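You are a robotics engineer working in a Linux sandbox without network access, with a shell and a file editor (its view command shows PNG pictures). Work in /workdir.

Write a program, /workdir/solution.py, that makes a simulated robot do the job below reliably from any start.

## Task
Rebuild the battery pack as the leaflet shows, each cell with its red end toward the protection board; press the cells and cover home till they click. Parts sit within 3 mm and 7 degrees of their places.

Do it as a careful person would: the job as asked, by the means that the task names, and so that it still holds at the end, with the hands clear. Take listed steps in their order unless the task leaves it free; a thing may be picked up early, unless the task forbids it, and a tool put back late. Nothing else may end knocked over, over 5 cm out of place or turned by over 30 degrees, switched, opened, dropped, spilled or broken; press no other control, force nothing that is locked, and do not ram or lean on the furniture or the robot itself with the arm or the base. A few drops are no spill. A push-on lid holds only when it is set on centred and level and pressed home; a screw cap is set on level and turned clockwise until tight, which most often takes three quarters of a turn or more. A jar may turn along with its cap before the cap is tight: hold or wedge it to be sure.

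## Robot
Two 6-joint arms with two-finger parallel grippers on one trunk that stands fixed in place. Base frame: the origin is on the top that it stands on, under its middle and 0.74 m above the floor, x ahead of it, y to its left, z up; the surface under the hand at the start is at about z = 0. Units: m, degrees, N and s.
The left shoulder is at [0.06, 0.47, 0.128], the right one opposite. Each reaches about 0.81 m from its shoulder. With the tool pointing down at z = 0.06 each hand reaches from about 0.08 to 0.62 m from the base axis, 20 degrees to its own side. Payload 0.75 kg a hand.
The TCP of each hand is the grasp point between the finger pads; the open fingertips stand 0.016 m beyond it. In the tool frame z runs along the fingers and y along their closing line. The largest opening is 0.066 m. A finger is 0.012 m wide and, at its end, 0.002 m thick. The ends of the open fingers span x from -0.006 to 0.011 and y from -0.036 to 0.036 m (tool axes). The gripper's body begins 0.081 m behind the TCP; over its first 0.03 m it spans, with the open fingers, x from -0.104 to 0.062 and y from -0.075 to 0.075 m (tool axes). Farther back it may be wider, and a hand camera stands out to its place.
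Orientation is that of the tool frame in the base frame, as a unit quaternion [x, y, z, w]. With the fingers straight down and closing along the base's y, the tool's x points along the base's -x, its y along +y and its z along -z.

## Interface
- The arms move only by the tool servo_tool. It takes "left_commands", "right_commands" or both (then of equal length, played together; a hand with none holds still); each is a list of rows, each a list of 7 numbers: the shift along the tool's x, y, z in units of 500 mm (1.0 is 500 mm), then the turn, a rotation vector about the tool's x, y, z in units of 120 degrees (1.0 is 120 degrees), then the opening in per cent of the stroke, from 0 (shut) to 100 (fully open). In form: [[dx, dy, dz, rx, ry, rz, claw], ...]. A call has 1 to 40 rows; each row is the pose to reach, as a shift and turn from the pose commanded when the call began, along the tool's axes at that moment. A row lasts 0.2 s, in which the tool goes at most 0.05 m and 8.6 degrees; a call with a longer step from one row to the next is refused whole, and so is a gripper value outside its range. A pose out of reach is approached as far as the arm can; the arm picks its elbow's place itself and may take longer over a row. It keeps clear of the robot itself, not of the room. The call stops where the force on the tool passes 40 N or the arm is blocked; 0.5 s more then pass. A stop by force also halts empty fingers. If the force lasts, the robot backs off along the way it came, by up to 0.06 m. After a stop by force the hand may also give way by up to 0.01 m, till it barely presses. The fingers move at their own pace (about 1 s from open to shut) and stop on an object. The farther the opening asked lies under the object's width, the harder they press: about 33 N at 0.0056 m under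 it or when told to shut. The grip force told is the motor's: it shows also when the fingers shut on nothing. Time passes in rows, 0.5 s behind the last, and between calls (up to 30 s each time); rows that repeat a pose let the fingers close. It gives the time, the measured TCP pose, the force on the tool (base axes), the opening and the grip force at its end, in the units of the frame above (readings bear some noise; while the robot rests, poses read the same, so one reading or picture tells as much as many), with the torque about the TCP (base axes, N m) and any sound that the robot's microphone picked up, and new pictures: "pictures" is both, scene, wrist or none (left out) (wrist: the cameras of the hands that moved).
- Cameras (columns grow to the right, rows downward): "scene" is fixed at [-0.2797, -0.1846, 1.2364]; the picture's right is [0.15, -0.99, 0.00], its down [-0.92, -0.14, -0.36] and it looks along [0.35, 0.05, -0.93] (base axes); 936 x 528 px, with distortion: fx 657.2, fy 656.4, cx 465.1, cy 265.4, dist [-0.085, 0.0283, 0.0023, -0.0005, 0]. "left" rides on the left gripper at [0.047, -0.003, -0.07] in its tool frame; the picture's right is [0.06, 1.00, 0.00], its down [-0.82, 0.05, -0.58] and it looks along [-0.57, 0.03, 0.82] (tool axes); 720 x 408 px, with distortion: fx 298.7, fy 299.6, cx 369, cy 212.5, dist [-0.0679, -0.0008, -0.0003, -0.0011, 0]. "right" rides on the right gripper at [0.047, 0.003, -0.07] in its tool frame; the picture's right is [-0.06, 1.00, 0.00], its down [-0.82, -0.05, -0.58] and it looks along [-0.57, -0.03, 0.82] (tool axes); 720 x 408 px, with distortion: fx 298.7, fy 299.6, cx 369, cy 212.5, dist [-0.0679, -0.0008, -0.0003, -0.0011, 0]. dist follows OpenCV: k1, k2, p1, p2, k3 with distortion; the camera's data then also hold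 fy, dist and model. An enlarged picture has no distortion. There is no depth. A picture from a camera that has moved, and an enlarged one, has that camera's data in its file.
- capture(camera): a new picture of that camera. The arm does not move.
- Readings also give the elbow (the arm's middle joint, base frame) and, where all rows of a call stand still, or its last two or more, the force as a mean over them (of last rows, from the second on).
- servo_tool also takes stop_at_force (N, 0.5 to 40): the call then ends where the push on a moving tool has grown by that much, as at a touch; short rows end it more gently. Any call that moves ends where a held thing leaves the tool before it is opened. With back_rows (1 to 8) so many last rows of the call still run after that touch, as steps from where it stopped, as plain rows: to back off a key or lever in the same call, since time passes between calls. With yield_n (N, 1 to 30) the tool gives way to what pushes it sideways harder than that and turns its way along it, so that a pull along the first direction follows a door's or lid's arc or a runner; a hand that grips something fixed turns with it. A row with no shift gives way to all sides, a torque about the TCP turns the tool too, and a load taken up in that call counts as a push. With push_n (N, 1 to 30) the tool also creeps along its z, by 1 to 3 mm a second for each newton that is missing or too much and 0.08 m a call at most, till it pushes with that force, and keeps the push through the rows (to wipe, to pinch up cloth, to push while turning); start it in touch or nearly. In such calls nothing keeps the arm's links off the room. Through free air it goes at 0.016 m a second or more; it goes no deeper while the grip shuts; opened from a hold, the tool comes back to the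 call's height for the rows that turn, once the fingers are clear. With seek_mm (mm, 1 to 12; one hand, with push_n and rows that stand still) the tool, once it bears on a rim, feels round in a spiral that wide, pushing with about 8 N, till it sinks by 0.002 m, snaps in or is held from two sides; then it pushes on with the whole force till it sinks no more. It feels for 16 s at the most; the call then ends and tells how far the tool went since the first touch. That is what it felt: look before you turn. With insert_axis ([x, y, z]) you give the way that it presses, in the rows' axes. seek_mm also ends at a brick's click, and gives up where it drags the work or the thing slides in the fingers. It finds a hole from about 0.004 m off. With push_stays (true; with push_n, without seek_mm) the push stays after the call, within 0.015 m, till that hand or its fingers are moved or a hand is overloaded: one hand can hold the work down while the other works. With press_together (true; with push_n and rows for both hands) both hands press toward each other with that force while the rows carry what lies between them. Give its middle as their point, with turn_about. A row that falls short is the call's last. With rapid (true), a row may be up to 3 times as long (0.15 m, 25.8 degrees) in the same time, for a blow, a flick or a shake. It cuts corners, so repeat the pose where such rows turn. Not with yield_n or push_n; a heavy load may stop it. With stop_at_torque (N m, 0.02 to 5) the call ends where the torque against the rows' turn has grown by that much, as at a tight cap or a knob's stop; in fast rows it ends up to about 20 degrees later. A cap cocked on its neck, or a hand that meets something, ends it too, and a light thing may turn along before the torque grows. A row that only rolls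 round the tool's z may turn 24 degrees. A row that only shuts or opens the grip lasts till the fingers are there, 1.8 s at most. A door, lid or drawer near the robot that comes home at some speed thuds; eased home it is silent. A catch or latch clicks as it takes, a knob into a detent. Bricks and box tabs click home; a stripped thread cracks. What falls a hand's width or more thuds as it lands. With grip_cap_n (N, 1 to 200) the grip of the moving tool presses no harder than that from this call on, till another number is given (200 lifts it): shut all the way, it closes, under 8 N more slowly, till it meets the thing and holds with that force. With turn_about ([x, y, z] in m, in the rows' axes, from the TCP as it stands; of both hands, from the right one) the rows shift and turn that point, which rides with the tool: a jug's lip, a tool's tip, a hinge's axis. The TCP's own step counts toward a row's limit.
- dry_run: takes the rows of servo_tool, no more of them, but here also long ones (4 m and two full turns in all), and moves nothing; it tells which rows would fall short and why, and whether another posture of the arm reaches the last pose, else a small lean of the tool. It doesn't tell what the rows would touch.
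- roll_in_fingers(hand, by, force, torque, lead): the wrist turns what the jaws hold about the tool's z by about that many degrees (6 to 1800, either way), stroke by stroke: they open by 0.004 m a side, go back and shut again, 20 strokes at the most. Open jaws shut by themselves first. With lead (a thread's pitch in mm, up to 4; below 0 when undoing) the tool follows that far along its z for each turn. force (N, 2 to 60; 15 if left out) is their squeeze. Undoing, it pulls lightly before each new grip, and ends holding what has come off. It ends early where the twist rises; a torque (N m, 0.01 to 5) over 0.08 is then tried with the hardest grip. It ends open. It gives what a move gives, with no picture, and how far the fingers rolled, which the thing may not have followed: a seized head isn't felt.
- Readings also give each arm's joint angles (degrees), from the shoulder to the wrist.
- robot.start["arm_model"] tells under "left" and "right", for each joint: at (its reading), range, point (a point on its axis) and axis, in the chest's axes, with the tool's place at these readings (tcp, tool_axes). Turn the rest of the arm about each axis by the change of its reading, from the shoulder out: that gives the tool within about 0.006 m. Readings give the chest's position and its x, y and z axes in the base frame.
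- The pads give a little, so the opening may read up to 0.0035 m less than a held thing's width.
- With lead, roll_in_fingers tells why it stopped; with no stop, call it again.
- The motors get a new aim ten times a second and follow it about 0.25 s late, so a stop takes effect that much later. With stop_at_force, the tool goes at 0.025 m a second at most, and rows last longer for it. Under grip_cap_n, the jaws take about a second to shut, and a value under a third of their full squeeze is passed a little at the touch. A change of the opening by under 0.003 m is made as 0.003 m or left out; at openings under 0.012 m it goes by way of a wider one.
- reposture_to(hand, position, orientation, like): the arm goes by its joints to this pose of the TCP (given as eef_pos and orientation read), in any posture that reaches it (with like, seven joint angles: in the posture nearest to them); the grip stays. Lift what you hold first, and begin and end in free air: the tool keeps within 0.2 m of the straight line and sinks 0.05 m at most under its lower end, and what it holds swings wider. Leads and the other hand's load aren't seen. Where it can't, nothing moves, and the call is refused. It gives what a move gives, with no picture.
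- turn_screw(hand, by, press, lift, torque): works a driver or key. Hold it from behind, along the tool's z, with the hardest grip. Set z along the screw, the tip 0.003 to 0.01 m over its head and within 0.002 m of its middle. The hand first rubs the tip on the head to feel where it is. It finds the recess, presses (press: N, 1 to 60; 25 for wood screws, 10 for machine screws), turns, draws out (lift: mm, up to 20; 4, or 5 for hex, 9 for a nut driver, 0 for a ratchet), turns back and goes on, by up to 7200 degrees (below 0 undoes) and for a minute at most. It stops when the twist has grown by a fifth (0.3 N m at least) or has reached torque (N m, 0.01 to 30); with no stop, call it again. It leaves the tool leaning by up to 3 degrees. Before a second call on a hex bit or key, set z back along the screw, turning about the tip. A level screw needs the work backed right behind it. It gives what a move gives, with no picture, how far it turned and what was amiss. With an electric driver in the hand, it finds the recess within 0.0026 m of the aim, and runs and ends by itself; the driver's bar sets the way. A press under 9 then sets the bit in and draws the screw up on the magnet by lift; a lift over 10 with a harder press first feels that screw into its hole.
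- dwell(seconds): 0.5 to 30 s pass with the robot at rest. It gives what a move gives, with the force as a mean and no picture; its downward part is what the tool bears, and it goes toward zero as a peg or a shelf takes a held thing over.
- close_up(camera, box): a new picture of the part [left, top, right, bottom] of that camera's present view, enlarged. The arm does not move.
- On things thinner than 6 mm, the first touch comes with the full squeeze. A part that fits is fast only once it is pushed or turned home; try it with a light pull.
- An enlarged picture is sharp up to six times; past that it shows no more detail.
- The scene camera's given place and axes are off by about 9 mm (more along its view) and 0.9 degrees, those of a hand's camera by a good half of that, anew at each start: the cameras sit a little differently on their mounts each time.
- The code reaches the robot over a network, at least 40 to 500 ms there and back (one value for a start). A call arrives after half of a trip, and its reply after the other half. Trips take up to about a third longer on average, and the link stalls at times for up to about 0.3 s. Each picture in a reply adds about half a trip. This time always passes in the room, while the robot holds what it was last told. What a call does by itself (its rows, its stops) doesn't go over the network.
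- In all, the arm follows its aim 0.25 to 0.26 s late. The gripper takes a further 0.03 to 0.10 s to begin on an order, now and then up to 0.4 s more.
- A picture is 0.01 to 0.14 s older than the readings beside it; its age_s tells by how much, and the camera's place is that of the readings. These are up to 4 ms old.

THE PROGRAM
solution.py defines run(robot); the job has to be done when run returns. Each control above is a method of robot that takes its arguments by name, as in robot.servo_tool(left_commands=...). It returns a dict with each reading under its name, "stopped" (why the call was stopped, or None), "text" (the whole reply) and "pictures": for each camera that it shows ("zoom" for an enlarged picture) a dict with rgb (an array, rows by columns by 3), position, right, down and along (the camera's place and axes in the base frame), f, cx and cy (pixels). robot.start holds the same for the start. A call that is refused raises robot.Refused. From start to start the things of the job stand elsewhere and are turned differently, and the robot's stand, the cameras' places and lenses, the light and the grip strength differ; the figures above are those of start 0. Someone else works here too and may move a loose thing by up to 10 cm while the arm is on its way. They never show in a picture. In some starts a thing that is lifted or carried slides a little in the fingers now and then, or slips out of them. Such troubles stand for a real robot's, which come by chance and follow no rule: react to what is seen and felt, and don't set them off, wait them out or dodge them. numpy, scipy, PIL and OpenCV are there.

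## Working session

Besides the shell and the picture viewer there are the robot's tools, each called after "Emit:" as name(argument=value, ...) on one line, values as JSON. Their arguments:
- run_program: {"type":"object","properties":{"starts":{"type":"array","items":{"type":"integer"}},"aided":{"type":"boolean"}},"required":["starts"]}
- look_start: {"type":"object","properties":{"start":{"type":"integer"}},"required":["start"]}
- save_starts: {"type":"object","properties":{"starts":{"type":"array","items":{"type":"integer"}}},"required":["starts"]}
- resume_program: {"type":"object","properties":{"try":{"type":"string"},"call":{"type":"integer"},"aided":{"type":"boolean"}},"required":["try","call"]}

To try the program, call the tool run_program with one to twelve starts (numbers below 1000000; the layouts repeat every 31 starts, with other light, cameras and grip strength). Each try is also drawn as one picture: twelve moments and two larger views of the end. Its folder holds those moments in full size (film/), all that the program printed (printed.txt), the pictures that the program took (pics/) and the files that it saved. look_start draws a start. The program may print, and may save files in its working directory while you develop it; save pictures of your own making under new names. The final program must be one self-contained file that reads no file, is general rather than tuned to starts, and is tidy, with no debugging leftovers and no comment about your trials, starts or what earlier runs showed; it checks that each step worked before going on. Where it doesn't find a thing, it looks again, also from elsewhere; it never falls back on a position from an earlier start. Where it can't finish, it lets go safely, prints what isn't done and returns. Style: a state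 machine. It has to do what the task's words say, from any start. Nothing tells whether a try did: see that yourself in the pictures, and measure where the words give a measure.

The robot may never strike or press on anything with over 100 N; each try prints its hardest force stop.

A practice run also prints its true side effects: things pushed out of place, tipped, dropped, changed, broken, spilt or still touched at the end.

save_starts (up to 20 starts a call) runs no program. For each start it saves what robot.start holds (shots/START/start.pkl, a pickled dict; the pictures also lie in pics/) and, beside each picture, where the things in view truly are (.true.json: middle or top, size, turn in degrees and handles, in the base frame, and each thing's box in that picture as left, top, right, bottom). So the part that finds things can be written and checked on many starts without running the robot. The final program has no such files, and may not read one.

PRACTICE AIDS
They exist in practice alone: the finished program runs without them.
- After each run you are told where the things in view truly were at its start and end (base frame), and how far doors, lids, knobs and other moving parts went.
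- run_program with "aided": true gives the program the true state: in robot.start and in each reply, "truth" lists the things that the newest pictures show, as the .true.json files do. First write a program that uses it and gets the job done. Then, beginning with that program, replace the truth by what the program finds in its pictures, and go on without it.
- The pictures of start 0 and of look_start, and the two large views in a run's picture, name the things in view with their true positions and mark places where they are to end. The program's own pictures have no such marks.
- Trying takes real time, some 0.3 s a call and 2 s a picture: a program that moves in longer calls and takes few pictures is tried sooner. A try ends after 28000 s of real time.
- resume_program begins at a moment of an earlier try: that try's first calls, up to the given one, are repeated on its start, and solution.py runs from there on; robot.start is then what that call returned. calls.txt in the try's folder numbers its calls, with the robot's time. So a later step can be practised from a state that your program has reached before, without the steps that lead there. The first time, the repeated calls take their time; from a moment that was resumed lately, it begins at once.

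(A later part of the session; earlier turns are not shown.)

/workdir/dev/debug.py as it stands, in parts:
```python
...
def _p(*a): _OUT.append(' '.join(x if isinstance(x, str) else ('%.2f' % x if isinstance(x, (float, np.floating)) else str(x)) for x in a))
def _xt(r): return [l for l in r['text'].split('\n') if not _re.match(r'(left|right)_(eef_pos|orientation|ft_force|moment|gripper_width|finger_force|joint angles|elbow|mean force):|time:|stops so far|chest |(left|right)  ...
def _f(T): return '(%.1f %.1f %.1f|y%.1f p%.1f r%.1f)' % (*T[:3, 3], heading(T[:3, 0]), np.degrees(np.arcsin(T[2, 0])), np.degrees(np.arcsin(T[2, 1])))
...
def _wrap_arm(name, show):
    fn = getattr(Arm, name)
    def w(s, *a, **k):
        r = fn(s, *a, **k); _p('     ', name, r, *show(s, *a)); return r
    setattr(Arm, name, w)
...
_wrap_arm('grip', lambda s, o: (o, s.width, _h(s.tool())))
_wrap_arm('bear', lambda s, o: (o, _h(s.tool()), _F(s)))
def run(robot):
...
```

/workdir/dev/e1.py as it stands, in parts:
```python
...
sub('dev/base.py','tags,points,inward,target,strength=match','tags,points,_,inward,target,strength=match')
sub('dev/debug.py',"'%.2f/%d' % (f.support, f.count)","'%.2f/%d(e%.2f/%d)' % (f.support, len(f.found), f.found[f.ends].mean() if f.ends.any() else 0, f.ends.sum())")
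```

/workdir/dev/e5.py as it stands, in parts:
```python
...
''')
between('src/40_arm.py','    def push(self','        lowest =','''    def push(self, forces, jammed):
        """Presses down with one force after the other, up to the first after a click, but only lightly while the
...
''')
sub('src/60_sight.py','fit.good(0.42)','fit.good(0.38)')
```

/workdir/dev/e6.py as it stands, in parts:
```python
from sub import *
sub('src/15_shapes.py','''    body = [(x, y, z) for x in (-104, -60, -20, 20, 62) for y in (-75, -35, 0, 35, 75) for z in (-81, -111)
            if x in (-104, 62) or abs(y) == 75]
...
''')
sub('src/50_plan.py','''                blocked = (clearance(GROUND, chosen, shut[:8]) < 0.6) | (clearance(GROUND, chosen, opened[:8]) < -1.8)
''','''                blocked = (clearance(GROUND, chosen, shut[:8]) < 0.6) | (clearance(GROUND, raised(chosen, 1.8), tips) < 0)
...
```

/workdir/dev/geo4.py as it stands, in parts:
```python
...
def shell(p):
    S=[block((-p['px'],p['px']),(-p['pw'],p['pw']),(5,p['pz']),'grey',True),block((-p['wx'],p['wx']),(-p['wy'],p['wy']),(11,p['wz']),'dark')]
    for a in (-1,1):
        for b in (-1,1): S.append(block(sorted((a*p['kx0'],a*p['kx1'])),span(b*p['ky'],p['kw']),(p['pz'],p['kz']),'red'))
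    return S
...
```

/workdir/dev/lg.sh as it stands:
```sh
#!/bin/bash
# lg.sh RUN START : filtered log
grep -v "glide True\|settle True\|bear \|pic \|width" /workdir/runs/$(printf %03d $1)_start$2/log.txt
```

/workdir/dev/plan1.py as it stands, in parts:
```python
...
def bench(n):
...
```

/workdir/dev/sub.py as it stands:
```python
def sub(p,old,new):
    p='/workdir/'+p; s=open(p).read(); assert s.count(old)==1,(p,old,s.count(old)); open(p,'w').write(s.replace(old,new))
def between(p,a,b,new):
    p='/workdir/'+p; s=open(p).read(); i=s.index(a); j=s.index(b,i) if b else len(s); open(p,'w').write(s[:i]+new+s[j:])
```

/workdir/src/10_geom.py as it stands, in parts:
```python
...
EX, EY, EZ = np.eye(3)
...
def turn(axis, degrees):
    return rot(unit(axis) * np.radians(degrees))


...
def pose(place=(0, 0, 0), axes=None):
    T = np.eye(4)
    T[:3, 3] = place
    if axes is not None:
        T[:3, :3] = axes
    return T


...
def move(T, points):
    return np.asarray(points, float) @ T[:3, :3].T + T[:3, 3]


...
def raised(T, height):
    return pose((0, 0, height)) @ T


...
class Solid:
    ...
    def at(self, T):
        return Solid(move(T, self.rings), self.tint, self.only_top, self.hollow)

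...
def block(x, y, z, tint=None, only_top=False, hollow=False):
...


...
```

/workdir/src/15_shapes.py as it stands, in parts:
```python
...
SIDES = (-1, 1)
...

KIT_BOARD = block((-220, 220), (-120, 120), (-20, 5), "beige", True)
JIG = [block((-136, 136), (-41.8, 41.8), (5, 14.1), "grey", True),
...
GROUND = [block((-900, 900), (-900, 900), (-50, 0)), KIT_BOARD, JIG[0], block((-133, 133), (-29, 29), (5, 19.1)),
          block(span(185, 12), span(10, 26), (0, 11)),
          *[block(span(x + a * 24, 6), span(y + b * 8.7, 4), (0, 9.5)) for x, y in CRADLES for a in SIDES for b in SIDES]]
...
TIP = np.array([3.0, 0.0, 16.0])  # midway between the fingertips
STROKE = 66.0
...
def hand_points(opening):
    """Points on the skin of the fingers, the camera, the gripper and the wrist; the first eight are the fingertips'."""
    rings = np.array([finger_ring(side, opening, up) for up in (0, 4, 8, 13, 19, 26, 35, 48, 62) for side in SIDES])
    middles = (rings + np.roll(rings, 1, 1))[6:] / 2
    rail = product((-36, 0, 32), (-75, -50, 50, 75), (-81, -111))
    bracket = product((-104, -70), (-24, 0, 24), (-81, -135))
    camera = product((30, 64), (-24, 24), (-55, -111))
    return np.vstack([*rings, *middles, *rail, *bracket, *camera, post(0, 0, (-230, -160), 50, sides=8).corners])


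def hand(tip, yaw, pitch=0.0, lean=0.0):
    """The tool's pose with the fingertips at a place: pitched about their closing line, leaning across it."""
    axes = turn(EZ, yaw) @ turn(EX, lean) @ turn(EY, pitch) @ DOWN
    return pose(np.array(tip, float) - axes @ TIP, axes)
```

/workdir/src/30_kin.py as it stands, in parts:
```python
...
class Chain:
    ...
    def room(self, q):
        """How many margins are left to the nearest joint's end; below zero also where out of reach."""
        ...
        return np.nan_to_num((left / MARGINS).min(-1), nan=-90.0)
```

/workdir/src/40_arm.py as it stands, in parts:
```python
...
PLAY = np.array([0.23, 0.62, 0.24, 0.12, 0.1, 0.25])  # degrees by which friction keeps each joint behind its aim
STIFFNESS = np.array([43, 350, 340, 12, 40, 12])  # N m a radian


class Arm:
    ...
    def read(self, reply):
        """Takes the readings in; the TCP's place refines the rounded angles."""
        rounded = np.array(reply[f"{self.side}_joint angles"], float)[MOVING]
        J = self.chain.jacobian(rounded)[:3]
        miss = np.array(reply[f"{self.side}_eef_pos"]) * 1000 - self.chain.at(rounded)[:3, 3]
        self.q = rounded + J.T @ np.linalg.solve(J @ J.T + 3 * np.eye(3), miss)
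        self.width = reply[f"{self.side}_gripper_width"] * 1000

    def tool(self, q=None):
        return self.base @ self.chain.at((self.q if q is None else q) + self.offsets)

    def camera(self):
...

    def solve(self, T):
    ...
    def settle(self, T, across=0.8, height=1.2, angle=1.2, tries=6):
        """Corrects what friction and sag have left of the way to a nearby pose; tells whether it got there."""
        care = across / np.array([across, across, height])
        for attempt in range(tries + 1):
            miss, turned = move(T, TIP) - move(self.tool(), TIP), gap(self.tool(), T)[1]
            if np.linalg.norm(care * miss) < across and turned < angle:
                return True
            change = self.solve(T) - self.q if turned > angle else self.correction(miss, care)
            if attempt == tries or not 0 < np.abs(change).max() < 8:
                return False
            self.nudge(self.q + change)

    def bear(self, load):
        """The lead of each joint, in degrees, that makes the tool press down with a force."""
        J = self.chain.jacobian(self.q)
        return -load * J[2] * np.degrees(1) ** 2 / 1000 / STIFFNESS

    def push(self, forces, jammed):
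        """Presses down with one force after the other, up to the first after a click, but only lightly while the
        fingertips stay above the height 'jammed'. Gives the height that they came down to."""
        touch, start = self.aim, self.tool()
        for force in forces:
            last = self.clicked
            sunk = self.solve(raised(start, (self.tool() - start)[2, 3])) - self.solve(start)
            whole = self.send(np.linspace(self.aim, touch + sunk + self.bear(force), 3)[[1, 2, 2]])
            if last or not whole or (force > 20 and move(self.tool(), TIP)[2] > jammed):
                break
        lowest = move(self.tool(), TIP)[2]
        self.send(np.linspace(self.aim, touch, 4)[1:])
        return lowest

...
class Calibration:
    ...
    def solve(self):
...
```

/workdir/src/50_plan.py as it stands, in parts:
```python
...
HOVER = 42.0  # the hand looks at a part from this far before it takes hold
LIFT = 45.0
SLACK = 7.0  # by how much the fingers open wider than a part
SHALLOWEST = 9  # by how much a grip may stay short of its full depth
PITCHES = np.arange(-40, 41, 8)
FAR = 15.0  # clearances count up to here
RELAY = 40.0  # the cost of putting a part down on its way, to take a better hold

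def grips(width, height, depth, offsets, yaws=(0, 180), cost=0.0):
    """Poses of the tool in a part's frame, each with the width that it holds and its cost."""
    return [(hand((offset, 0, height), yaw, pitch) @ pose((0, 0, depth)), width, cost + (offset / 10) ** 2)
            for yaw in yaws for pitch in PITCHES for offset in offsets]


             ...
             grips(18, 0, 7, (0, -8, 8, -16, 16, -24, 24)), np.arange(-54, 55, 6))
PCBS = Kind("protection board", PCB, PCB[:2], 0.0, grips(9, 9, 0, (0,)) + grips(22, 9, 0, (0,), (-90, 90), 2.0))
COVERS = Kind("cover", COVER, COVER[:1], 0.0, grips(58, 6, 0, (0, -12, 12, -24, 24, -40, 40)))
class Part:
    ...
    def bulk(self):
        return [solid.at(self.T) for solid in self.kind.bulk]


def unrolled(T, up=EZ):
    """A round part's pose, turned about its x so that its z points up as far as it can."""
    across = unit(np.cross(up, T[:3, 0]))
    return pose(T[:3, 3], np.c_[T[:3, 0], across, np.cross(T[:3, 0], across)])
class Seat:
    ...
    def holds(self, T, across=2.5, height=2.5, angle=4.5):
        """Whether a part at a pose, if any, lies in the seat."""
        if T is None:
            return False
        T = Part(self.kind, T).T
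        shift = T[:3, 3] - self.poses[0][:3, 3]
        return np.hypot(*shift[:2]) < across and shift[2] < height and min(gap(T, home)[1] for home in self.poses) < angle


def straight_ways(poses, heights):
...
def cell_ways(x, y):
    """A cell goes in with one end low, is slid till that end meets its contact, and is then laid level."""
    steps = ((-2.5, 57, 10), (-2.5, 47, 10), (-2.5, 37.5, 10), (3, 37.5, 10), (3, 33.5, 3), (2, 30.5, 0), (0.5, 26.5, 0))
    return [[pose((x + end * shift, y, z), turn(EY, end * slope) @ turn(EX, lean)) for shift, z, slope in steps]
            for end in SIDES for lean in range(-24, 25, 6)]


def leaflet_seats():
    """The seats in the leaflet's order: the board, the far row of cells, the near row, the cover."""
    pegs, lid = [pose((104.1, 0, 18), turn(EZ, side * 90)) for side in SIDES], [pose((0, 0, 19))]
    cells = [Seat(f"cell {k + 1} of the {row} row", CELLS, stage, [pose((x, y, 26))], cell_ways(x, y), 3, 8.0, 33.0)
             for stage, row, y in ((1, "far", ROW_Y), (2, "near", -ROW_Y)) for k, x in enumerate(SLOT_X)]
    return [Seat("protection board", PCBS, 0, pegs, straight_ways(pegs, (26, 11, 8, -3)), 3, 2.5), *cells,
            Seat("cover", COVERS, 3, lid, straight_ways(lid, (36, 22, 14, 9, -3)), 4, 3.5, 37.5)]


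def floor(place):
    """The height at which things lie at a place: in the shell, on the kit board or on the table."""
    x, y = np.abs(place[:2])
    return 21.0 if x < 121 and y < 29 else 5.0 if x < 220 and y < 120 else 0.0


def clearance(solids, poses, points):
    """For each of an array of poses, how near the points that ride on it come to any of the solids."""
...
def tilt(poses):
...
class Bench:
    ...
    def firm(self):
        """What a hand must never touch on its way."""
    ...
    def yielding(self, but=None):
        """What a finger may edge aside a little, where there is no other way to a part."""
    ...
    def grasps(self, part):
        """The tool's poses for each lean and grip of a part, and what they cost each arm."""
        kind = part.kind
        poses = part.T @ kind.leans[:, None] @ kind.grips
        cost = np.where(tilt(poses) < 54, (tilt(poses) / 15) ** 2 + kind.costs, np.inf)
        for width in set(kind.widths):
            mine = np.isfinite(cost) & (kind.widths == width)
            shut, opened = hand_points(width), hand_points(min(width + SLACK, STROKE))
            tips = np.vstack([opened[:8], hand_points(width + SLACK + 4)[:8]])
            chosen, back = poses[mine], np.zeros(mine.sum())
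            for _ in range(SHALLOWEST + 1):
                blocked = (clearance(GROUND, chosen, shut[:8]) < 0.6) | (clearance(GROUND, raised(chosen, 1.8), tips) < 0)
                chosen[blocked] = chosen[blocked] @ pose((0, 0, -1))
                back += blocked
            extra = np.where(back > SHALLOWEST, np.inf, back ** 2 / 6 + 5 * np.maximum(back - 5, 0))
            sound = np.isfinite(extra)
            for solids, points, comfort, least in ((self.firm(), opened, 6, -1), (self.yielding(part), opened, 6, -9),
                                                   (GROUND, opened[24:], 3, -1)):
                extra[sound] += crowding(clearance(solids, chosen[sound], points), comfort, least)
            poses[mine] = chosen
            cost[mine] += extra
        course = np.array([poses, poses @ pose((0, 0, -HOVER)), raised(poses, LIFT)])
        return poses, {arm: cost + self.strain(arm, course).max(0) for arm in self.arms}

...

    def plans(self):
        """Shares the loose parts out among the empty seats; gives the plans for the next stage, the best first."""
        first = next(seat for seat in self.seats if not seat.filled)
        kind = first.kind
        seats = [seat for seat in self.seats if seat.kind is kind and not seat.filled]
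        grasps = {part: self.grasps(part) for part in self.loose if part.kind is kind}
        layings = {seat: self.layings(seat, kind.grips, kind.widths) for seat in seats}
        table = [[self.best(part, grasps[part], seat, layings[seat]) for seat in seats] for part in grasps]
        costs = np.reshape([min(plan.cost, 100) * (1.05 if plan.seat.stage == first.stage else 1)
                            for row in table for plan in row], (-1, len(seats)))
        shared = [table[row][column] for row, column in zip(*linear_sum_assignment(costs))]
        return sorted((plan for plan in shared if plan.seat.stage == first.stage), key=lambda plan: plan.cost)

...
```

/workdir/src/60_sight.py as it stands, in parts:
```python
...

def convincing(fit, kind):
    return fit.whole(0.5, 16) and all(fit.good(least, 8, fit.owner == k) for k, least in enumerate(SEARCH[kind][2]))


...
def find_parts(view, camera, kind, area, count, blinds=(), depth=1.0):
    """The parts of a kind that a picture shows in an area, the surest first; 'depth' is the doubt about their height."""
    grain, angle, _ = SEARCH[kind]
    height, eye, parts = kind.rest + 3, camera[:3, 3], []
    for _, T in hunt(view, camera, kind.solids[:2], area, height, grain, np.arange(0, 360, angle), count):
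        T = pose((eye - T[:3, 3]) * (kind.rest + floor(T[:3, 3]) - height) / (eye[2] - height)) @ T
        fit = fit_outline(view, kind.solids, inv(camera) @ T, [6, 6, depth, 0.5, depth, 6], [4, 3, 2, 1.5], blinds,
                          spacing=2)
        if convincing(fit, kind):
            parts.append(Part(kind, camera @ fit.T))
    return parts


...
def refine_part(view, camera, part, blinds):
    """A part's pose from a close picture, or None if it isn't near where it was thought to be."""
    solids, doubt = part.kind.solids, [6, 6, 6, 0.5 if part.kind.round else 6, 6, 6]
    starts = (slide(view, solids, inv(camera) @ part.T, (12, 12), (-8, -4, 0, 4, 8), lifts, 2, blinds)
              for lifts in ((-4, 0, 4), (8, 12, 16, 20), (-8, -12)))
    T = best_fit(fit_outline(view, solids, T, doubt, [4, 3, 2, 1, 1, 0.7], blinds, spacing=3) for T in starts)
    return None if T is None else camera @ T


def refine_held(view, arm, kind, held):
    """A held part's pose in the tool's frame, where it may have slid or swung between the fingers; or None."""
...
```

```bash
cd /workdir && grep -h "   x \[" runs/01[4-6]_*/log.txt | awk 'NR%2==0' | sed 's/.*\[//; s/\].*//' | awk '{printf "R: %5s %5s %5s %5s %5s %5s   L: %5s %5s %5s %5s %5s %5s\n",$7,$8,$9,$10,$11,$12,$19,$20,$21,$22,$23,$24}'; grep -c look_around runs/01[4-6]_*/log.txt; grep -h "dry " runs/016_*/log.txt | cut -c1-220 | head -20
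```

```text
R:  -0.5   0.8  -0.4   0.9  -0.6  -1.3   L:  -1.5   -0.   0.2   1.1   1.5  -1.7
R:   0.8   0.1  -0.4   -1.  -0.3   2.2   L:  -0.8   -0.   0.3   0.3   1.9   1.6
R:  -1.1   0.3  -0.4   2.1  -1.8   0.1   L:  -0.7   0.3  -0.3  -0.1  -1.2   1.2
R:   1.3   0.6  -0.4  -3.1   -1.   0.7   L:  -0.7  -0.2   0.1   1.7  -0.4  -2.1
R:   0.1   0.1  -0.4   1.1  -1.1   3.3   L:   0.2   0.2  -0.1   -2.   0.5  -2.8
R:  -0.3   0.4  -0.1   0.5   0.4   4.5   L:   2.8   0.5  -0.3  -6.3  -1.4  -0.6
R:  -0.7   0.2  -0.4   1.4   0.9   -2.   L:    1.  -0.1  -0.1  -2.1  -0.4   1.6
R:   1.7   0.1  -0.2  -3.3  -0.8   1.1   L:   0.6  -0.2   0.1  -1.5  -0.2  -2.8
R:  -0.3  -0.1  -0.1   0.4  -0.3  -1.5   L:   1.4   0.7  -0.3  -3.8  -1.5  -0.1
R:  -1.6  -0.5   0.3   1.7   2.1   0.2   L:   0.5   0.1  -0.1  -0.6  -0.9  -1.3
R:  -0.3  -0.5   0.4   1.1  -1.8  -2.9   L:  -0.7   -0.  -0.3   1.1   0.4   0.6
R:  -1.5   -0.   0.2   1.6   0.6  -1.3   L:  -0.7  -0.4   0.1   2.3  -0.9  -0.5
R:  -0.3   0.4  -0.3  -1.8   2.1   2.2   L:   1.2    0.   -0.  -1.1  -2.3   0.9
R:   0.4   0.5  -0.3  -3.4   0.8  -0.3   L:  -1.8  -0.2   0.1    5.  -0.6   2.2
R:    1.   0.3  -0.4  -2.2  -0.4   1.2   L:   0.2   0.2  -0.3  -0.2  -0.1   4.3
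runs/014_start2/log.txt:0
runs/015_start0/log.txt:0
runs/015_start13/log.txt:0
runs/016_start1/log.txt:0
runs/016_start10/log.txt:0
runs/016_start17/log.txt:0
runs/016_start22/log.txt:0
runs/016_start25/log.txt:0
runs/016_start27/log.txt:0
runs/016_start29/log.txt:0
runs/016_start3/log.txt:2
runs/016_start30/log.txt:2
runs/016_start4/log.txt:0
runs/016_start6/log.txt:0
runs/016_start7/log.txt:0
```

```bash
cd /workdir/dev && cat > t31.py <<'EOF'
from plan1 import *
B=bench(29)
part=[p for p in B.loose if p.kind is PCBS][0]; print(part.T[:3,3])
for off in (0,-2.2):
  for a in B.arms: a.offsets=np.r_[off*a.sign,0,0,0,0,0]
  print('offset',off)
  for arm in B.arms:
    res=[]
    for yaw,w in ((0,9),(180,9),(90,22),(-90,22)):
      for tw in (-30,-15,0,15,30):
        for lean in (-12,0,12):
          for pitch in range(-52,53,4):
            T=pose((182,-134,2),turn(EZ,99+tw))@hand((0,0,9),yaw,pitch,lean)
            q=arm.solve(np.array([T,T@pose((0,0,-HOVER)),raised(T,LIFT)]))
            r=arm.chain.room(q).min()
            if r<1: continue
            P=hand_points(w+7)
            c=[clearance(s,T[None],p)[0] for s,p in ((B.firm(),P),(B.yielding(part),P),(GROUND,P[24:]),(GROUND,P[:24]))]
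            if min(c)>0: res.append((tilt(T),yaw,tw,lean,pitch,r,*c))
    res=np.array(sorted(res)); print(arm.side,len(res)); 
    if len(res):
        print(res[:6]); print('plain',res[(res[:,2]==0)&(res[:,3]==0)][:4])
EOF
python t31.py
```

```text
[ 182. -134.    5.]
offset 0
right 103
[[ 30.27 -90.    30.   -12.    28.     1.14  15.     2.69   8.23   0.38]
 [ 30.27   0.   -30.   -12.    28.     1.33  15.     7.03   9.58   4.14]
 [ 30.27   0.   -15.    12.    28.     1.55  15.    15.     9.58   6.56]
 [ 30.27   0.     0.    12.    28.     2.05  15.    13.86   9.58   4.79]
 [ 32.     0.   -30.     0.    32.     3.25  15.    10.53  11.92   5.99]
 [ 32.     0.   -15.     0.    32.     2.99  15.    12.34  11.92   5.99]]
plain [[ 32.     0.     0.     0.    32.     1.23  15.    12.76  11.92   5.99]
 [ 36.     0.     0.     0.    36.     3.42  15.    11.18   7.48   5.46]
 [ 36.   180.     0.     0.   -36.     2.51  15.    15.    12.08   5.84]
 [ 40.     0.     0.     0.    40.     5.44  15.     8.62   2.43   4.93]]
left 16
[[ 44.   180.     0.     0.   -44.     1.03  15.    11.43   7.72   5.37]
 [ 45.28 180.   -15.    12.   -44.     1.44  15.     3.03   6.8    4.43]
 [ 45.28 180.     0.    12.   -44.     1.51   9.2    7.65   6.45   5.35]
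 [ 45.28 180.    15.   -12.   -44.     1.64  15.     6.1    6.8    3.24]
 [ 45.28 180.    30.   -12.   -44.     1.16  13.69   1.62   6.8    2.53]
 [ 48.   180.   -15.     0.   -48.     1.16  15.     6.97   8.18   6.01]]
plain [[ 44.   180.     0.     0.   -44.     1.03  15.    11.43   7.72   5.37]
 [ 48.   180.     0.     0.   -48.     2.61  15.     7.91   7.66   5.47]
 [ 52.   180.     0.     0.   -52.     4.07  15.     4.38   1.64   5.6 ]]
offset -2.2
right 68
[[ 33.95   0.   -15.    12.    32.     1.32  15.    14.82   8.57   5.82]
 [ 33.95   0.     0.    12.    32.     1.28  15.    11.71   8.57   4.79]
 [ 36.     0.   -30.     0.    36.     2.92  15.     7.84  10.85   5.46]
 [ 36.     0.   -15.     0.    36.     2.39  15.     9.93  10.85   5.46]
 [ 36.   180.   -30.     0.   -36.     1.76  15.    12.39  12.08   5.84]
 [ 36.   180.   -15.     0.   -36.     1.34  15.    15.    12.08   5.84]]
plain [[ 40.     0.     0.     0.    40.     2.3   15.     8.62   2.43   4.93]
 [ 40.   180.     0.     0.   -40.     1.46  15.    13.18  11.11   5.35]
 [ 44.   180.     0.     0.   -44.     3.39  15.    11.43   7.72   5.37]
 [ 48.   180.     0.     0.   -48.     5.16  15.     7.91   7.66   5.47]]
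left 47
[[ 36.     0.     0.     0.    36.     1.43  15.    11.18   7.48   5.46]
 [ 36.     0.    15.     0.    36.     1.05   9.43   8.86   7.48   5.46]
 [ 37.69   0.   -30.   -12.    36.     1.24  15.     2.31   7.52   3.11]
 [ 37.69   0.   -15.   -12.    36.     2.18  15.     3.88   7.52   5.07]
 [ 37.69   0.     0.   -12.    36.     1.78  15.     8.     2.15   5.16]
 [ 37.69   0.     0.    12.    36.     1.13  15.     9.56   7.52   4.82]]
plain [[ 36.     0.     0.     0.    36.     1.43  15.    11.18   7.48   5.46]
 [ 40.     0.     0.     0.    40.     3.19  15.     8.62   2.43   4.93]
 [ 40.   180.     0.     0.   -40.     2.47  15.    13.18  11.11   5.35]
 [ 44.   180.     0.     0.   -44.     4.17  15.    11.43   7.72   5.37]]
```

```bash
cd /workdir && grep -n "> choose" runs/016_start1/log.txt | head -3; sed -n '/> choose/,$p' runs/016_start1/log.txt | head -130 | cut -c1-200
```

```text
57:> choose call 81
109:> choose call 128
143:> choose call 163
> choose call 81
   plan protection board right 0.09 (240.1 -80.6 0.6|y31.9 p-3.7 r0.1) (240.6 -80.3 9.5|t4) try 1
> approach call 81
   pic 22 right f609
   refine_part (238.9 -82.2 2.5|y32.6 p-5.7 r4.1) 0.95/346(e0.89/122)
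   plan right 0.59 (240.0 -82.2 11.4|t7)
> grasp call 84
      glide True (240.6 -81.3 33.9|t8) [-1.9  1.1  2.6] [ 3.6  4.3 -1.9]
      settle True [-0.5  0.3 -1.1] 0.18
      glide True (239.6 -80.4 12.7|t7) [-0.5  1.8  1.2] [ 0.6 -0.2  2.8]
      settle True [ 0.6 -0.6 -0.6] 0.23
      grip True 0 7.80 (240.8 -83.0 10.8|t7)
      glide True (241.9 -83.8 55.8|t7) [ 1.1 -0.8  0. ] [ 1.2  0.8 -3.7]
   width 7.80 held (3.3 0.0 24.4|y-179.8 p-0.1 r-0.1)
> carry call 93
   pic 23 right f376
   refine_held (4.1 0.1 23.4|y179.7 p-2.1 r-0.7) 0.95/152(e0.90/78)
   fit_shell [-0.5  0.9 -0.1 -0.4  0.3  0.2] 0.88/663(e0.87/285)
> lay call 96
      glide True (103.9 1.7 37.1|t2) [ 0.1 -0.7  0.9] [-4.  -5.8 -0.8]
      settle True [-0.4  0.1 -0.2] 0.31
      glide True (104.5 1.5 30.9|t3) [ 0.8 -0.8 -2.4] [-4.8 -6.3  0.8]
      settle False [-0.9  0.6  1.3] 0.39
      glide True (102.9 4.5 32.2|t2) [-0.8  2.2 10. ] [ 1.6  0.  14.6]
      glide True (105.9 1.9 39.1|t3) [  2.9  -2.6 -13.1] [ 1.3  0.6 -2.6]
> carry call 105
   pic 24 right f357
   refine_held (4.0 0.0 23.3|y-180.0 p-2.8 r-0.4) 0.96/145(e0.93/73)
   fit_shell [-0.1  0.9 -0.9 -0.3  0.2  0.2] 0.94/652(e0.87/263)
> lay call 108
      glide True (103.5 2.9 38.1|t3) [-0.6  0.4  2.8] [-1.7 -2.3  1.5]
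      settle False [-0.8  0.8 -0.2] 0.31
      glide True (104.7 2.6 31.9|t3) [ 0.6  0.2 -0.4] [-0.3 -1.6  0.7]
      settle True [ 0.6  0.2 -0.4] 0.28
      glide True (103.3 2.2 27.0|t3) [-0.8 -0.1  5.7] [1.6 1.3 9.9]
      glide True (103.6 1.1 39.3|t4) [ 0.4 -1.1 -7.8] [ 0.9  1.  -4.1]
> carry call 116
   pic 25 right f356
   refine_held (4.2 0.0 23.0|y-180.0 p-2.5 r-0.2) 0.90/145(e0.84/73)
   fit_shell [-0.2  1.3 -0.4 -0.3  0.3  0.1] 0.93/644(e0.86/260)
> lay call 119
      glide True (102.5 2.7 39.1|t2) [-1.5 -0.2  3.6] [-0.5  0.7  2.7]
      settle True [ 0.2  0.3 -0.3] 0.16
      glide True (104.4 3.2 32.8|t3) [0.5 0.4 0.2] [0.2 0.9 2.5]
      settle True [0.5 0.4 0.2] 0.14
      glide True (103.7 2.4 26.6|t3) [-0.2 -0.3  5. ] [ 0.3  2.1 12.5]
      grip True 16.00 15.50 (104.1 2.4 23.7|t3)
      glide True (105.9 2.5 48.3|t3) [ 1.8  0.1 -5.4] [ 2.   2.  -2.5]
> check call 125
   pic 26 right f681
   fit_shell [ 0.2  0.3 -0.8 -0.3  0.3 -0. ] 0.95/763(e0.90/334)
   find_seated True protection board (104.3 0.5 18.0|y-90.0 p-0.1 r0.2) 0.86/512(e0.94/163)
> choose call 128
   plan cell 2 of the far row left 0.69 (-181.0 0.7 14.1|y-179.8 p-0.0 r0.0) (-181.0 0.7 7.1|t0) try 1
> approach call 128
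   pic 27 left f511
   refine_part (-180.6 -0.1 14.2|y179.9 p0.0 r0.0) 0.87/247(e0.68/80)
   plan left 0.76 (-180.6 -0.1 7.2|t0)
> grasp call 133
      glide True (-178.8 -0.6 27.6|t0) [ 1.8 -0.5  0.4] [-0.5  0.1  2.3]
      settle True [ 0.4 -0.3 -0.7] 0.14
      glide True (-181.0 -0.9 7.4|t0) [-0.4 -0.8  0.2] [ 0.5 -1.5  1.3]
      settle True [-0.4 -0.8  0.2] 0.20
      grip True 0 17.00 (-180.8 -0.5 7.3|t0)
      glide True (-183.0 -2.2 51.4|t0) [-2.2 -1.7 -0.9] [ 0.5 -0.6 -3.9]
   width 17.00 held (3.2 -0.0 9.1|y-179.9 p-0.2 r0.0)
> carry call 138
   pic 28 left f341
   refine_held (3.8 0.0 8.4|y-179.9 p-0.1 r-0.0) 0.84/171(e0.76/76)
   fit_shell [ 0.8 -0.4  0.1 -0.2 -0.  -0.1] 0.90/506(e0.75/141)
> lay call 142
      glide True (-7.2 16.9 40.2|t10) [0.4 2.2 0.6] [ 1.2 -0.5  1.8]
      settle False [ 1.2 -1.1  0.1] 0.63
      glide True (-6.9 15.2 32.6|t10) [0.7 0.6 2.5] [ 0.5 -0.2  2. ]
      settle True [-0.3  0.4  0.3] 0.27
      glide True (-11.4 15.0 24.2|t0) [0.5 0.4 5.3] [-6.9  9.5  6.3]
      grip True 25.00 25.00 (-11.2 15.2 24.1|t0)
      glide True (-13.3 14.1 46.3|t1) [-2.1 -1.1 -7.8] [ 0.6 -1.1 -3.2]
> press call 152
      settle True [ 0.6  0.5 -0.8] 0.30
      glide True (-10.8 14.6 40.0|t0) [ 1.5 -0.2  2.5] [0.6 1.8 5.3]
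      bear [-0.   0.7  0.4  0.2 -0.  -0. ] 9 (-10.8 14.6 40.0|t0) [0.6 1.8 5.3]
      bear [-0.   1.2  0.7  0.3 -0.  -0. ] 15 (-10.4 14.4 36.2|t0) [ 1.6 -0.5  7.1]
   ! call 160 left None ['heard: snap'] [ 3.8 -2.  12.9]
      bear [-0.   1.7  1.   0.5 -0.  -0. ] 21 (-10.4 14.6 33.8|t0) [ 3.8 -2.  12.9]
      glide True (-11.6 13.4 55.1|t0) [-0.8 -1.   0.8] [ 1.5 -1.5 -3.8]
> choose call 163
   plan cell 3 of the far row left 0.69 (-115.7 -81.6 14.1|y-177.9 p-0.0 r0.0) (-115.7 -81.6 7.1|t0) try 1
> approach call 163
   pic 29 left f514
   refine_part (-116.7 -82.2 10.9|y-177.5 p2.4 r-0.0) 0.94/238(e0.90/72)
   plan left 1.59 (-116.9 -82.2 5.9|t2)
> grasp call 167
      glide True (-116.3 -82.0 25.6|t2) [-0.3  0.2 -0.3] [ 1.  -0.5  2.7]
      settle True [-0.3  0.2 -0.3] 0.24
      glide True (-116.2 -83.1 6.3|t3) [ 0.7 -0.8  0.4] [-0.3 -0.2  6.3]
      settle True [ 0.7 -0.8  0.4] 0.33
      grip True 0 21.00 (-116.3 -82.2 6.1|t3)
   ! call 171 left None [] [  6.6  -9.1 -23.1]
      glide True (-117.4 -85.0 36.7|t3) [ -1.1  -2.8 -14.4] [  6.6  -9.1 -23.1]
   width 21.00 held (2.4 -0.0 11.2|y-179.9 p0.2 r0.0)
> carry call 171
   ! call 173 left stopped in row 8 (left hand): the held thing left the tool; the commanded pose is now the measured one ['stopped in row 8 (left hand): the held thing left the tool; the commanded po
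> recover call 173
      grip True 25.00 25.00 (-108.3 -66.7 53.4|t4)
      glide True (-109.3 -67.0 82.0|t4) [-1.  -0.3 -1.4] [ 0.3  0.9 -2.9]
> survey call 175
   pic 30 scene f593
   loose ce(-83.2 -140.8 9.1|y1.2 p0.0 r0.0) ce(-109.4 -66.7 14.1|y157.6 p-0.0 r0.0) ce(-123.9 98.3 14.1|y-100.6 p-0.0 r0.0) ce(144.2 -82.2 14.1|y179.4 p-0.0 r0.0) ce(45.7 -99.2 14.1|y136.1 p0.0 r0.0)
> search call 177
   loose ce(-83.2 -140.8 9.1|y1.2 p0.0 r0.0) ce(-109.4 -66.7 14.1|y157.6 p-0.0 r0.0) ce(-123.9 98.3 14.1|y-100.6 p-0.0 r0.0) ce(144.2 -82.2 14.1|y179.4 p-0.0 r0.0) ce(45.7 -99.2 14.1|y136.1 p0.0 r0.0)
> choose call 177
   plan cell 3 of the far row left 0.69 (-109.4 -66.7 14.1|y157.6 p-0.0 r0.0) (-109.4 -66.7 7.1|t0) try 2
> approach call 177
   pic 31 left f504
   refine_part (-110.3 -66.5 12.6|y156.3 p0.2 r0.0) 0.87/241(e0.68/78)
   plan left 0.96 (-110.3 -66.5 6.6|t0)
> grasp call 180
      glide True (-107.9 -66.8 28.2|t0) [ 2.3 -0.2  1.6] [ 0.5 -1.   2.4]
      settle True [-0.4 -0.1 -0.8] 0.54
      glide True (-110.8 -64.4 8.1|t1) [-0.5  2.1  1.5] [ 0.9 -0.3  1.6]
      settle True [-0.4  0.6 -0.7] 0.43
      grip True 0 16.80 (-109.9 -66.3 6.0|t0)
      glide True (-111.0 -67.9 50.3|t0) [-1.1 -1.5 -0.6] [ 0.8 -0.1 -4.4]
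   width 16.80 held (2.7 0.0 9.4|y179.6 p0.0 r-0.0)
> carry call 187
   pic 32 left f342
   refine_held (5.2 0.1 6.2|y-179.7 p1.9 r0.0) 0.87/173(e0.80/80)
   fit_shell [ 1.6 -0.3 -0.2  0.3 -0.2  0.5] 0.54/286(e0.14/124)
   fit_shell [-3.2 -0.4 -0.1  0.6 -0.3  0.5] 0.84/279(e0.75/132)
```

```bash
cd /workdir && grep -h "   width" runs/01[4-6]_*/log.txt | awk '{print $2}' | sort -n | uniq -c | awk '{printf "%s:%s ",$2,$1}'; echo; sed -n '/> choose/,$p' runs/016_start6/log.txt | grep -v "pic \|bear " | cut -c1-180 | sed -n '60,190p'
```

```text
0.00:1 7.70:3 7.80:6 7.90:2 8.00:4 16.70:5 16.80:6 16.90:27 17.00:40 17.10:2 17.20:5 20.80:7 21.00:1 24.30:1 24.70:4 24.80:6 56.20:2 56.30:1 56.40:2 56.50:3 56.60:2 56.70:1 57.40:1 57.50:1 58.00:1 
   refine_part (149.5 -82.6 14.3|y-179.9 p-0.2 r-0.1) 0.90/259(e1.00/75)
   plan right 1.14 (148.7 -83.2 8.4|t10)
> grasp call 109
      glide True (149.8 -79.9 29.3|t10) [-1.6  1.3  1.2] [0.9 1.3 1.7]
      settle True [ 0.6 -0.6 -0.2] 0.70
      glide True (146.6 -82.5 9.0|t10) [-2.1  0.7  0.7] [1.  0.2 2. ]
      settle True [-0.3  0.2 -0.5] 0.13
      grip True 0 17.00 (148.3 -83.9 7.8|t10)
      glide True (151.2 -84.0 53.1|t10) [ 2.9 -0.1  0.3] [ 0.1  0.5 -3.7]
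   width 17.00 held (2.7 0.0 9.4|y-0.1 p8.0 r0.0)
> carry call 117
   refine_held (3.1 0.0 9.9|y0.1 p7.5 r0.0) 0.89/183(e0.84/74)
   fit_shell [-1.1 -0.4 -0.4 -0.3  0.1  0.2] 0.79/430(e0.63/154)
> lay call 121
      glide True (50.5 15.3 42.0|t3) [-1.5  0.5  1.4] [0.1 0.9 1.4]
      settle True [ 0.1 -0.1 -0.8] 0.16
      glide True (52.3 15.6 32.4|t3) [0.3 0.9 1.4] [0.  1.2 1.4]
      settle True [-0.1  0.3  0.2] 0.69
      glide True (55.4 14.8 26.3|t7) [-0.6  0.2  6.2] [ -2.  -12.6  10.5]
      grip True 25.00 24.80 (51.4 14.0 22.4|t7)
      glide True (50.7 12.2 49.2|t7) [-0.7 -1.8 -3.2] [-0.1 -0.2 -2.8]
> press call 130
      settle True [ 0.4 -0.1  0.9] 0.50
      glide True (55.0 15.1 41.5|t0) [0.2 0.4 4.5] [-0.3 -3.   9.1]
   ! call 136 right None [] [-1.9 -2.9 22.6]
   ! call 137 right None [] [-1.5 -2.6 26.4]
      glide True (55.3 13.6 55.5|t0) [ 0.6 -1.8 -5.8] [ 0.7  0.  -3.8]
> check call 139
   fit_shell [-0.3  0.4 -0.7  0.3 -0.1 -0.1] 0.91/965(e0.83/253)
   find_seated False cell 1 of the far row (56.7 15.3 29.5|y0.3 p-0.1 r-0.1) 0.63/298(e0.56/85)
   refine_part (55.2 15.2 36.5|y1.2 p-7.4 r0.0) 0.85/206(e0.52/61) 0.90/209(e0.72/61)
> choose call 143
   plan cell 3 of the far row left 2.66 (-199.7 130.7 9.0|y9.8 p-0.0 r0.0) (-191.1 132.8 3.1|t10) try 1
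> approach call 143
   refine_part (-200.7 130.0 9.8|y7.9 p-0.2 r0.0) 0.91/242(e1.00/73)
   plan left 3.23 (-192.2 132.5 3.9|t14)
> grasp call 148
      glide True (-194.2 128.9 26.4|t15) [0.1 0.8 3.1] [ 3.6 -4.6 -1.4]
      settle True [-0.2 -0.2  1.3] 0.49
      glide True (-194.0 130.8 9.4|t14) [-1.8 -1.7  5.4] [-9.8 10.9 13.9]
   ! call 153 left None [] [-14.5  18.3  24.2]
   ! call 154 left stopped in row 2 (left hand): the force on the tool passed its limit at 45 N (the readings are from after the stop); the commanded pose is now the measured one [
      settle False [-1.5 -1.5  5.3] 0.85
   ! call 155 left None ['stops so far: 1, the hardest at 45 N'] [ 1.5 -1.7  0.8]
      grip True 0 17.00 (-192.4 131.2 9.4|t14)
   ! call 156 left None ['stops so far: 1, the hardest at 45 N'] [ 0.5 -1.1 -3.3]
      glide True (-195.0 129.5 52.3|t13) [-2.6 -1.7 -2. ] [ 0.5 -1.1 -3.3]
   width 17.00 held (-5.3 -0.0 14.5|y-0.2 p7.6 r0.0)
> carry call 156
   ! call 158 left None ['stops so far: 1, the hardest at 45 N'] [-1.9  7.7 -0.3]
   refine_held (-3.9 -0.1 14.7|y0.2 p6.7 r0.1) 0.89/161(e0.83/66)
   fit_shell [-0.3  0.2  0.1  0.   0.   0.1] 0.93/427(e0.96/68)
> lay call 159
   ! call 160 left None ['stops so far: 1, the hardest at 45 N'] [ 0.2 -0.5  1.4]
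      glide True (-76.8 15.4 46.9|t3) [1.2 0.3 1.4] [ 0.2 -0.5  1.4]
   ! call 161 left None ['stops so far: 1, the hardest at 45 N'] [-0.9  2.5  0.4]
   ! call 162 left None ['stops so far: 1, the hardest at 45 N'] [-2.   7.3 -1.1]
   ! call 163 left None ['stops so far: 1, the hardest at 45 N'] [-1.   4.1  0.2]
      settle False [ 0.  -0.8 -0.5] 0.27
   ! call 164 left None ['stops so far: 1, the hardest at 45 N'] [-0.3 -1.1  2.3]
      glide True (-78.0 16.8 36.4|t3) [0.  1.7 0.4] [-0.3 -1.1  2.3]
   ! call 165 left None ['stops so far: 1, the hardest at 45 N'] [1.2 1.  1.3]
      settle True [-0.2  0.1 -0.1] 0.43
   ! call 166 left None ['stops so far: 1, the hardest at 45 N'] [-0.7 -1.   6.9]
      glide True (-74.8 14.8 28.6|t7) [ 0.  -0.3  2.4] [-0.7 -1.   6.9]
   ! call 167 left None ['stops so far: 1, the hardest at 45 N'] [-1.1  0.4  1.6]
      grip True 25.00 24.80 (-76.0 14.1 25.4|t7)
   ! call 168 left None ['stops so far: 1, the hardest at 45 N'] [-0.6  0.2 -3.5]
      glide True (-77.1 14.4 55.2|t7) [-1.1  0.2 -0.2] [-0.6  0.2 -3.5]
> press call 168
   ! call 170 left None ['stops so far: 1, the hardest at 45 N'] [-1.9  6.8  0.3]
      settle True [ 0.3 -0.4  0.5] 0.17
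   ! call 171 left None ['stops so far: 1, the hardest at 45 N'] [-0.1 -0.4  3. ]
      glide True (-82.2 15.6 39.4|t0) [0.2 0.5 1.8] [-0.1 -0.4  3. ]
   ! call 172 left None ['stops so far: 1, the hardest at 45 N'] [0.  0.2 6.5]
   ! call 173 left None ['heard: snap', 'stops so far: 1, the hardest at 45 N'] [ 1.1  0.4 13.3]
   ! call 174 left None ['stops so far: 1, the hardest at 45 N'] [ 0.1  3.9 20.9]
   ! call 175 left None ['stops so far: 1, the hardest at 45 N'] [-1.5  3.   1.3]
   ! call 176 left None ['stops so far: 1, the hardest at 45 N'] [ 1.1 -1.  -4. ]
      glide True (-82.2 17.0 56.4|t0) [0.8 1.9 1.8] [ 1.1 -1.  -4. ]
> choose call 176
   plan cell 1 of the far row right 3.82 (60.2 -99.0 14.1|y-65.4 p-0.1 r-0.0) (59.3 -100.1 10.3|t20) try 2
> approach call 176
   ! call 177 left None ['stops so far: 1, the hardest at 45 N'] [ 3.3 -4.4  0.5]
   ! call 178 left None ['stops so far: 1, the hardest at 45 N'] [ 2.7 -0.8  2.7]
   ! call 180 right None ['stops so far: 1, the hardest at 45 N'] [1.3 1.3 3.2]
   ! call 181 right None ['stops so far: 1, the hardest at 45 N'] [1.3 0.  1.4]
   refine_part (58.3 -98.5 14.5|y-65.4 p0.0 r0.0) 0.85/252(e0.99/74)
   plan right 3.19 (57.2 -99.8 9.8|t20)
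> grasp call 182
   ! call 183 right None ['stops so far: 1, the hardest at 45 N'] [-0.2 -1.1  2.1]
      glide True (61.9 -96.2 27.3|t19) [ 0.3 -1.5 -1.4] [-0.2 -1.1  2.1]
   ! call 184 right None ['stops so far: 1, the hardest at 45 N'] [ 0.5  3.7 -3.1]
   ! call 185 right None ['stops so far: 1, the hardest at 45 N'] [-0.6 -0.5  2. ]
      settle True [-0.4 -0.  -0.4] 0.53
   ! call 186 right None ['stops so far: 1, the hardest at 45 N'] [ 0.5 -0.2  2. ]
      glide True (56.0 -99.4 11.7|t19) [-1.2  0.4  1.9] [ 0.5 -0.2  2. ]
   ! call 187 right None ['stops so far: 1, the hardest at 45 N'] [2.  1.1 4.9]
   ! call 188 right None ['stops so far: 1, the hardest at 45 N'] [0.2 1.2 4.4]
      settle False [-1.3  0.1  1. ] 0.36
   ! call 189 right None ['stops so far: 1, the hardest at 45 N'] [ 0.8 -0.8  5.4]
      grip True 0 17.00 (57.2 -100.1 9.8|t20)
   ! call 190 right None ['stops so far: 1, the hardest at 45 N'] [-0.3  1.2 -2.9]
      glide True (59.4 -101.4 51.1|t19) [ 2.3 -1.4 -3.7] [-0.3  1.2 -2.9]
   width 17.00 held (2.8 0.0 11.0|y0.1 p7.9 r0.0)
> carry call 190
   ! call 192 right None ['stops so far: 1, the hardest at 45 N'] [-2.7 -5.7 -1.2]
   refine_held (3.2 0.0 10.9|y-0.1 p7.7 r-0.0) 0.84/186(e0.64/74)
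   fit_shell [-0.9 -0.1 -0.3 -0.3  0.   0. ] 0.80/451(e0.66/163)
> lay call 193
   ! call 194 right None ['stops so far: 1, the hardest at 45 N'] [ 1.1 -0.6 12. ]
      glide True (51.4 16.5 46.9|t3) [-0.7  1.5  5.4] [ 1.1 -0.6 12. ]
   ! call 195 right None ['stops so far: 1, the hardest at 45 N'] [-0.1 -4.3 17.6]
   ! call 196 right None ['stops so far: 1, the hardest at 45 N'] [-0.3 -6.9 19.2]
   ! call 197 right None ['stops so far: 1, the hardest at 45 N'] [ 0.1 -5.4 26.9]
   ! call 198 right None ['stops so far: 1, the hardest at 45 N'] [ 0.3 -5.8 26.1]
      settle False [-1.6  1.6  2.5] 1.00
   ! call 199 right None ['stops so far: 1, the hardest at 45 N'] [ 0.1 -7.8 37.9]
      glide True (49.7 15.9 39.8|t3) [-2.5  0.9  7.7] [ 0.1 -7.8 37.9]
   ! call 200 right stopped in row 2 (right hand): the force on the tool passed its limit at 43 N (the readings are from after the stop); the commanded pose is now the measured one
   ! call 201 right None ['stops so far: 2, the hardest at 45 N'] [-1.8 -5.  16. ]
   ! call 202 right None ['stops so far: 2, the hardest at 45 N'] [-1.7 -7.2 22.1]
   ! call 203 right None ['stops so far: 2, the hardest at 45 N'] [-3.  -7.1 33.1]
      settle False [-2.5  0.6  7.4] 0.46
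   ! call 204 right stopped in row 10 (right hand): the force on the tool passed its limit at 41 N (the readings are from after the stop); the commanded pose is now the measured on
      glide False (49.8 15.5 38.3|t6) [-6.2  0.5 17.3] [1.9 2.9 4. ]
   ! call 205 right None ['stops so far: 3, the hardest at 45 N'] [-0.9  0.  -5.3]
      glide True (52.0 14.8 53.5|t6) [ 2.2 -0.7 -4.8] [-0.9  0.  -5.3]
> carry call 205
   ! call 207 right None ['stops so far: 3, the hardest at 45 N'] [ 2.9  6.2 -3.2]
   refine_held (4.9 0.2 0.9|y-0.7 p15.3 r-0.1) 0.91/201(e0.81/84)
```

```bash
cd /workdir/dev && cat > e7.py <<'EOF'
from sub import *
# --- shapes
sub('src/15_shapes.py','''def hand(tip, yaw''','''def fingertip_points(*openings):
    """Points over the ends of the fingers at some openings, with a margin to their sides."""
    across = [side * opening / 2 for side in SIDES for opening in openings]
    return TIP + list(product(np.linspace(-7, 7, 4), across, [0]))


def hand(tip, yaw''')
sub('src/15_shapes.py','''and the wrist; the first eight are the fingertips'."""''','''and the wrist, from the fingertips up."""''')
# --- planner
sub('src/50_plan.py','''PITCHES = np.arange(-40, 41, 8)
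''','')
sub('src/50_plan.py','''def grips(width, height, depth, offsets, yaws=(0, 180), cost=0.0):''','''def grips(width, height, depth, offsets, pitches=range(-40, 41, 8), yaws=(0, 180), cost=0.0):''')
sub('src/50_plan.py','for yaw in yaws for pitch in PITCHES for','for yaw in yaws for pitch in pitches for')
sub('src/50_plan.py','''0.0, grips(9, 9, 0, (0,)) + grips(22, 9, 0, (0,), (-90, 90), 2.0))''',
'''0.0,
            grips(9, 9, 0, (0,), range(-52, 53, 4)) + grips(22, 9, 0, (0,), range(-52, 53, 4), (-90, 90), 2.0))''')
sub('src/50_plan.py','''        return [solid.at(self.T) for solid in self.kind.bulk]
''','''        return [solid.at(self.T) for solid in self.kind.bulk]

    def astray(self):
        """Whether the part lies on the shell."""
        return any(floor(point) > BOARD_TOP for point in move(self.T, self.kind.points))
''')
sub('src/50_plan.py','''    return 21.0 if x < 121 and y < 29 else 5.0 if x < 220 and y < 120 else 0.0''','''    return 21.0 if x < 121 and y < 29 else BOARD_TOP if x < 220 and y < 120 else 0.0''')
sub('src/15_shapes.py','''KIT_BOARD = block((-220, 220), (-120, 120), (-20, 5), "beige", True)''','''BOARD_TOP = 5.0
KIT_BOARD = block((-220, 220), (-120, 120), (-20, BOARD_TOP), "beige", True)''')
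sub('src/50_plan.py','''    steps = ((-2.5, 57, 10), (-2.5, 47, 10), (-2.5, 37.5, 10), (3, 37.5, 10), (3, 33.5, 3), (2, 30.5, 0), (0.5, 26.5, 0))''',
'''    steps = ((-2.5, 57, 10), (-2.5, 47, 10), (-2.5, 37.5, 10), (5.5, 37.5, 10), (5.5, 33.5, 3), (4, 30.5, 0), (1, 27, 0))''')
sub('src/50_plan.py','(26, 11, 8, -3)), 3, 2.5)','(26, 11, 8, -3)), 3, 3.5)')
sub('src/50_plan.py','''            shut, opened = hand_points(width), hand_points(min(width + SLACK, STROKE))
            tips = np.vstack([opened[:8], hand_points(width + SLACK + 4)[:8]])
''','''            opened = hand_points(min(width + SLACK, STROKE))
            inner, outer = fingertip_points(width, width + 3), fingertip_points(width + SLACK, width + 2 * SLACK)
''')
sub('src/50_plan.py','''(clearance(GROUND, chosen, shut[:8]) < 0.6) | (clearance(GROUND, raised(chosen, 1.8), tips) < 0)''',
'''(clearance(GROUND, chosen, inner) < 0.3) | (clearance(GROUND, raised(chosen, 3), outer) < 0)''')
between('src/50_plan.py','    def plans(self):','        table = [[','''    def ready(self, seat):
        """Whether it is a seat's turn, and nothing lies in the way."""
        due = all(other.filled for other in self.seats if other.stage < seat.stage)
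        return due and not any(part.astray() for part in self.loose)

    def plans(self):
        """Shares the loose parts out among the empty seats; gives the plans for the next stage, the best first.
        A part that lies astray on the shell goes before all others."""
        astray = [part for part in self.loose if part.astray()][:1]
        first = next(seat for seat in self.seats if not seat.filled and all(seat.kind is part.kind for part in astray))
        kind, last = first.kind, first.stage if astray else np.inf
        seats = [seat for seat in self.seats if seat.kind is kind and not seat.filled and seat.stage <= last]
        grasps = {part: self.grasps(part) for part in astray or self.loose if part.kind is kind}
        layings = {seat: self.layings(seat, kind.grips, kind.widths, *astray) for seat in seats}
''')
# --- arm
sub('src/40_arm.py','''        self.width = reply[f"{self.side}_gripper_width"] * 1000
''','''        self.width = reply[f"{self.side}_gripper_width"] * 1000
        self.bearing = reply[f"{self.side}_ft_force"][2] > BEARING
''')
sub('src/40_arm.py','''  # N m a radian
''','''  # N m a radian
BEARING = 11.0  # newtons upward, more than friction makes: the tool bears on something
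''')
sub('src/40_arm.py','''            if attempt == tries or not 0 < np.abs(change).max() < 8:''','''            if attempt == tries or self.bearing or not 0 < np.abs(change).max() < 8:''')
sub('src/40_arm.py','''    def bear(self, load):''','''    def above(self, T):
        """How far the fingertips have stayed above those of a pose."""
        return (move(self.tool(), TIP) - move(T, TIP))[2]

    def lead_for(self, load):''')
sub('src/40_arm.py','self.bear(force)','self.lead_for(force)')
sub('dev/debug.py',"_wrap_arm('bear'","_wrap_arm('lead_for'")
sub('dev/lg.sh',"bear ","lead_for ")
sub('dev/debug.py',"stops so far|","stops so far|") if 0 else None
# --- sight
sub('src/60_sight.py','''    return None if T is None else camera @ T


def refine_held''','''    if T is None:
        return None
    T, eye = camera @ T, camera[:3, 3]
    return toward(eye, T, max(T[2, 3], part.kind.rest + min(floor(T[:3, 3]), BOARD_TOP)))


def refine_held''')
sub('src/60_sight.py','''        T = pose((eye - T[:3, 3]) * (kind.rest + floor(T[:3, 3]) - height) / (eye[2] - height)) @ T
''','''        T = toward(eye, T, kind.rest + floor(T[:3, 3]))
''')
sub('src/60_sight.py','''def convincing(''','''def toward(eye, T, height):
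    """A pose, moved along the line of sight to another height."""
    return pose((eye - T[:3, 3]) * (height - T[2, 3]) / (eye[2] - T[2, 3])) @ T


def convincing(''')
EOF
python e7.py; grep -n "stops so far" debug.py; grep -n "stops so far" ../runs/016_start6/calls.txt | head -2; sed -n '/call 155/p' ../runs/016_start6/log.txt | head -2
```

```text
8:def _xt(r): return [l for l in r['text'].split('\n') if not _re.match(r'(left|right)_(eef_pos|orientation|ft_force|moment|gripper_width|finger_force|joint angles|elbow|mean force):|time:|stops so far|chest |(left|right) joints allow', l)]
   ! call 155 left None ['stops so far: 1, the hardest at 45 N'] [ 1.5 -1.7  0.8]
```

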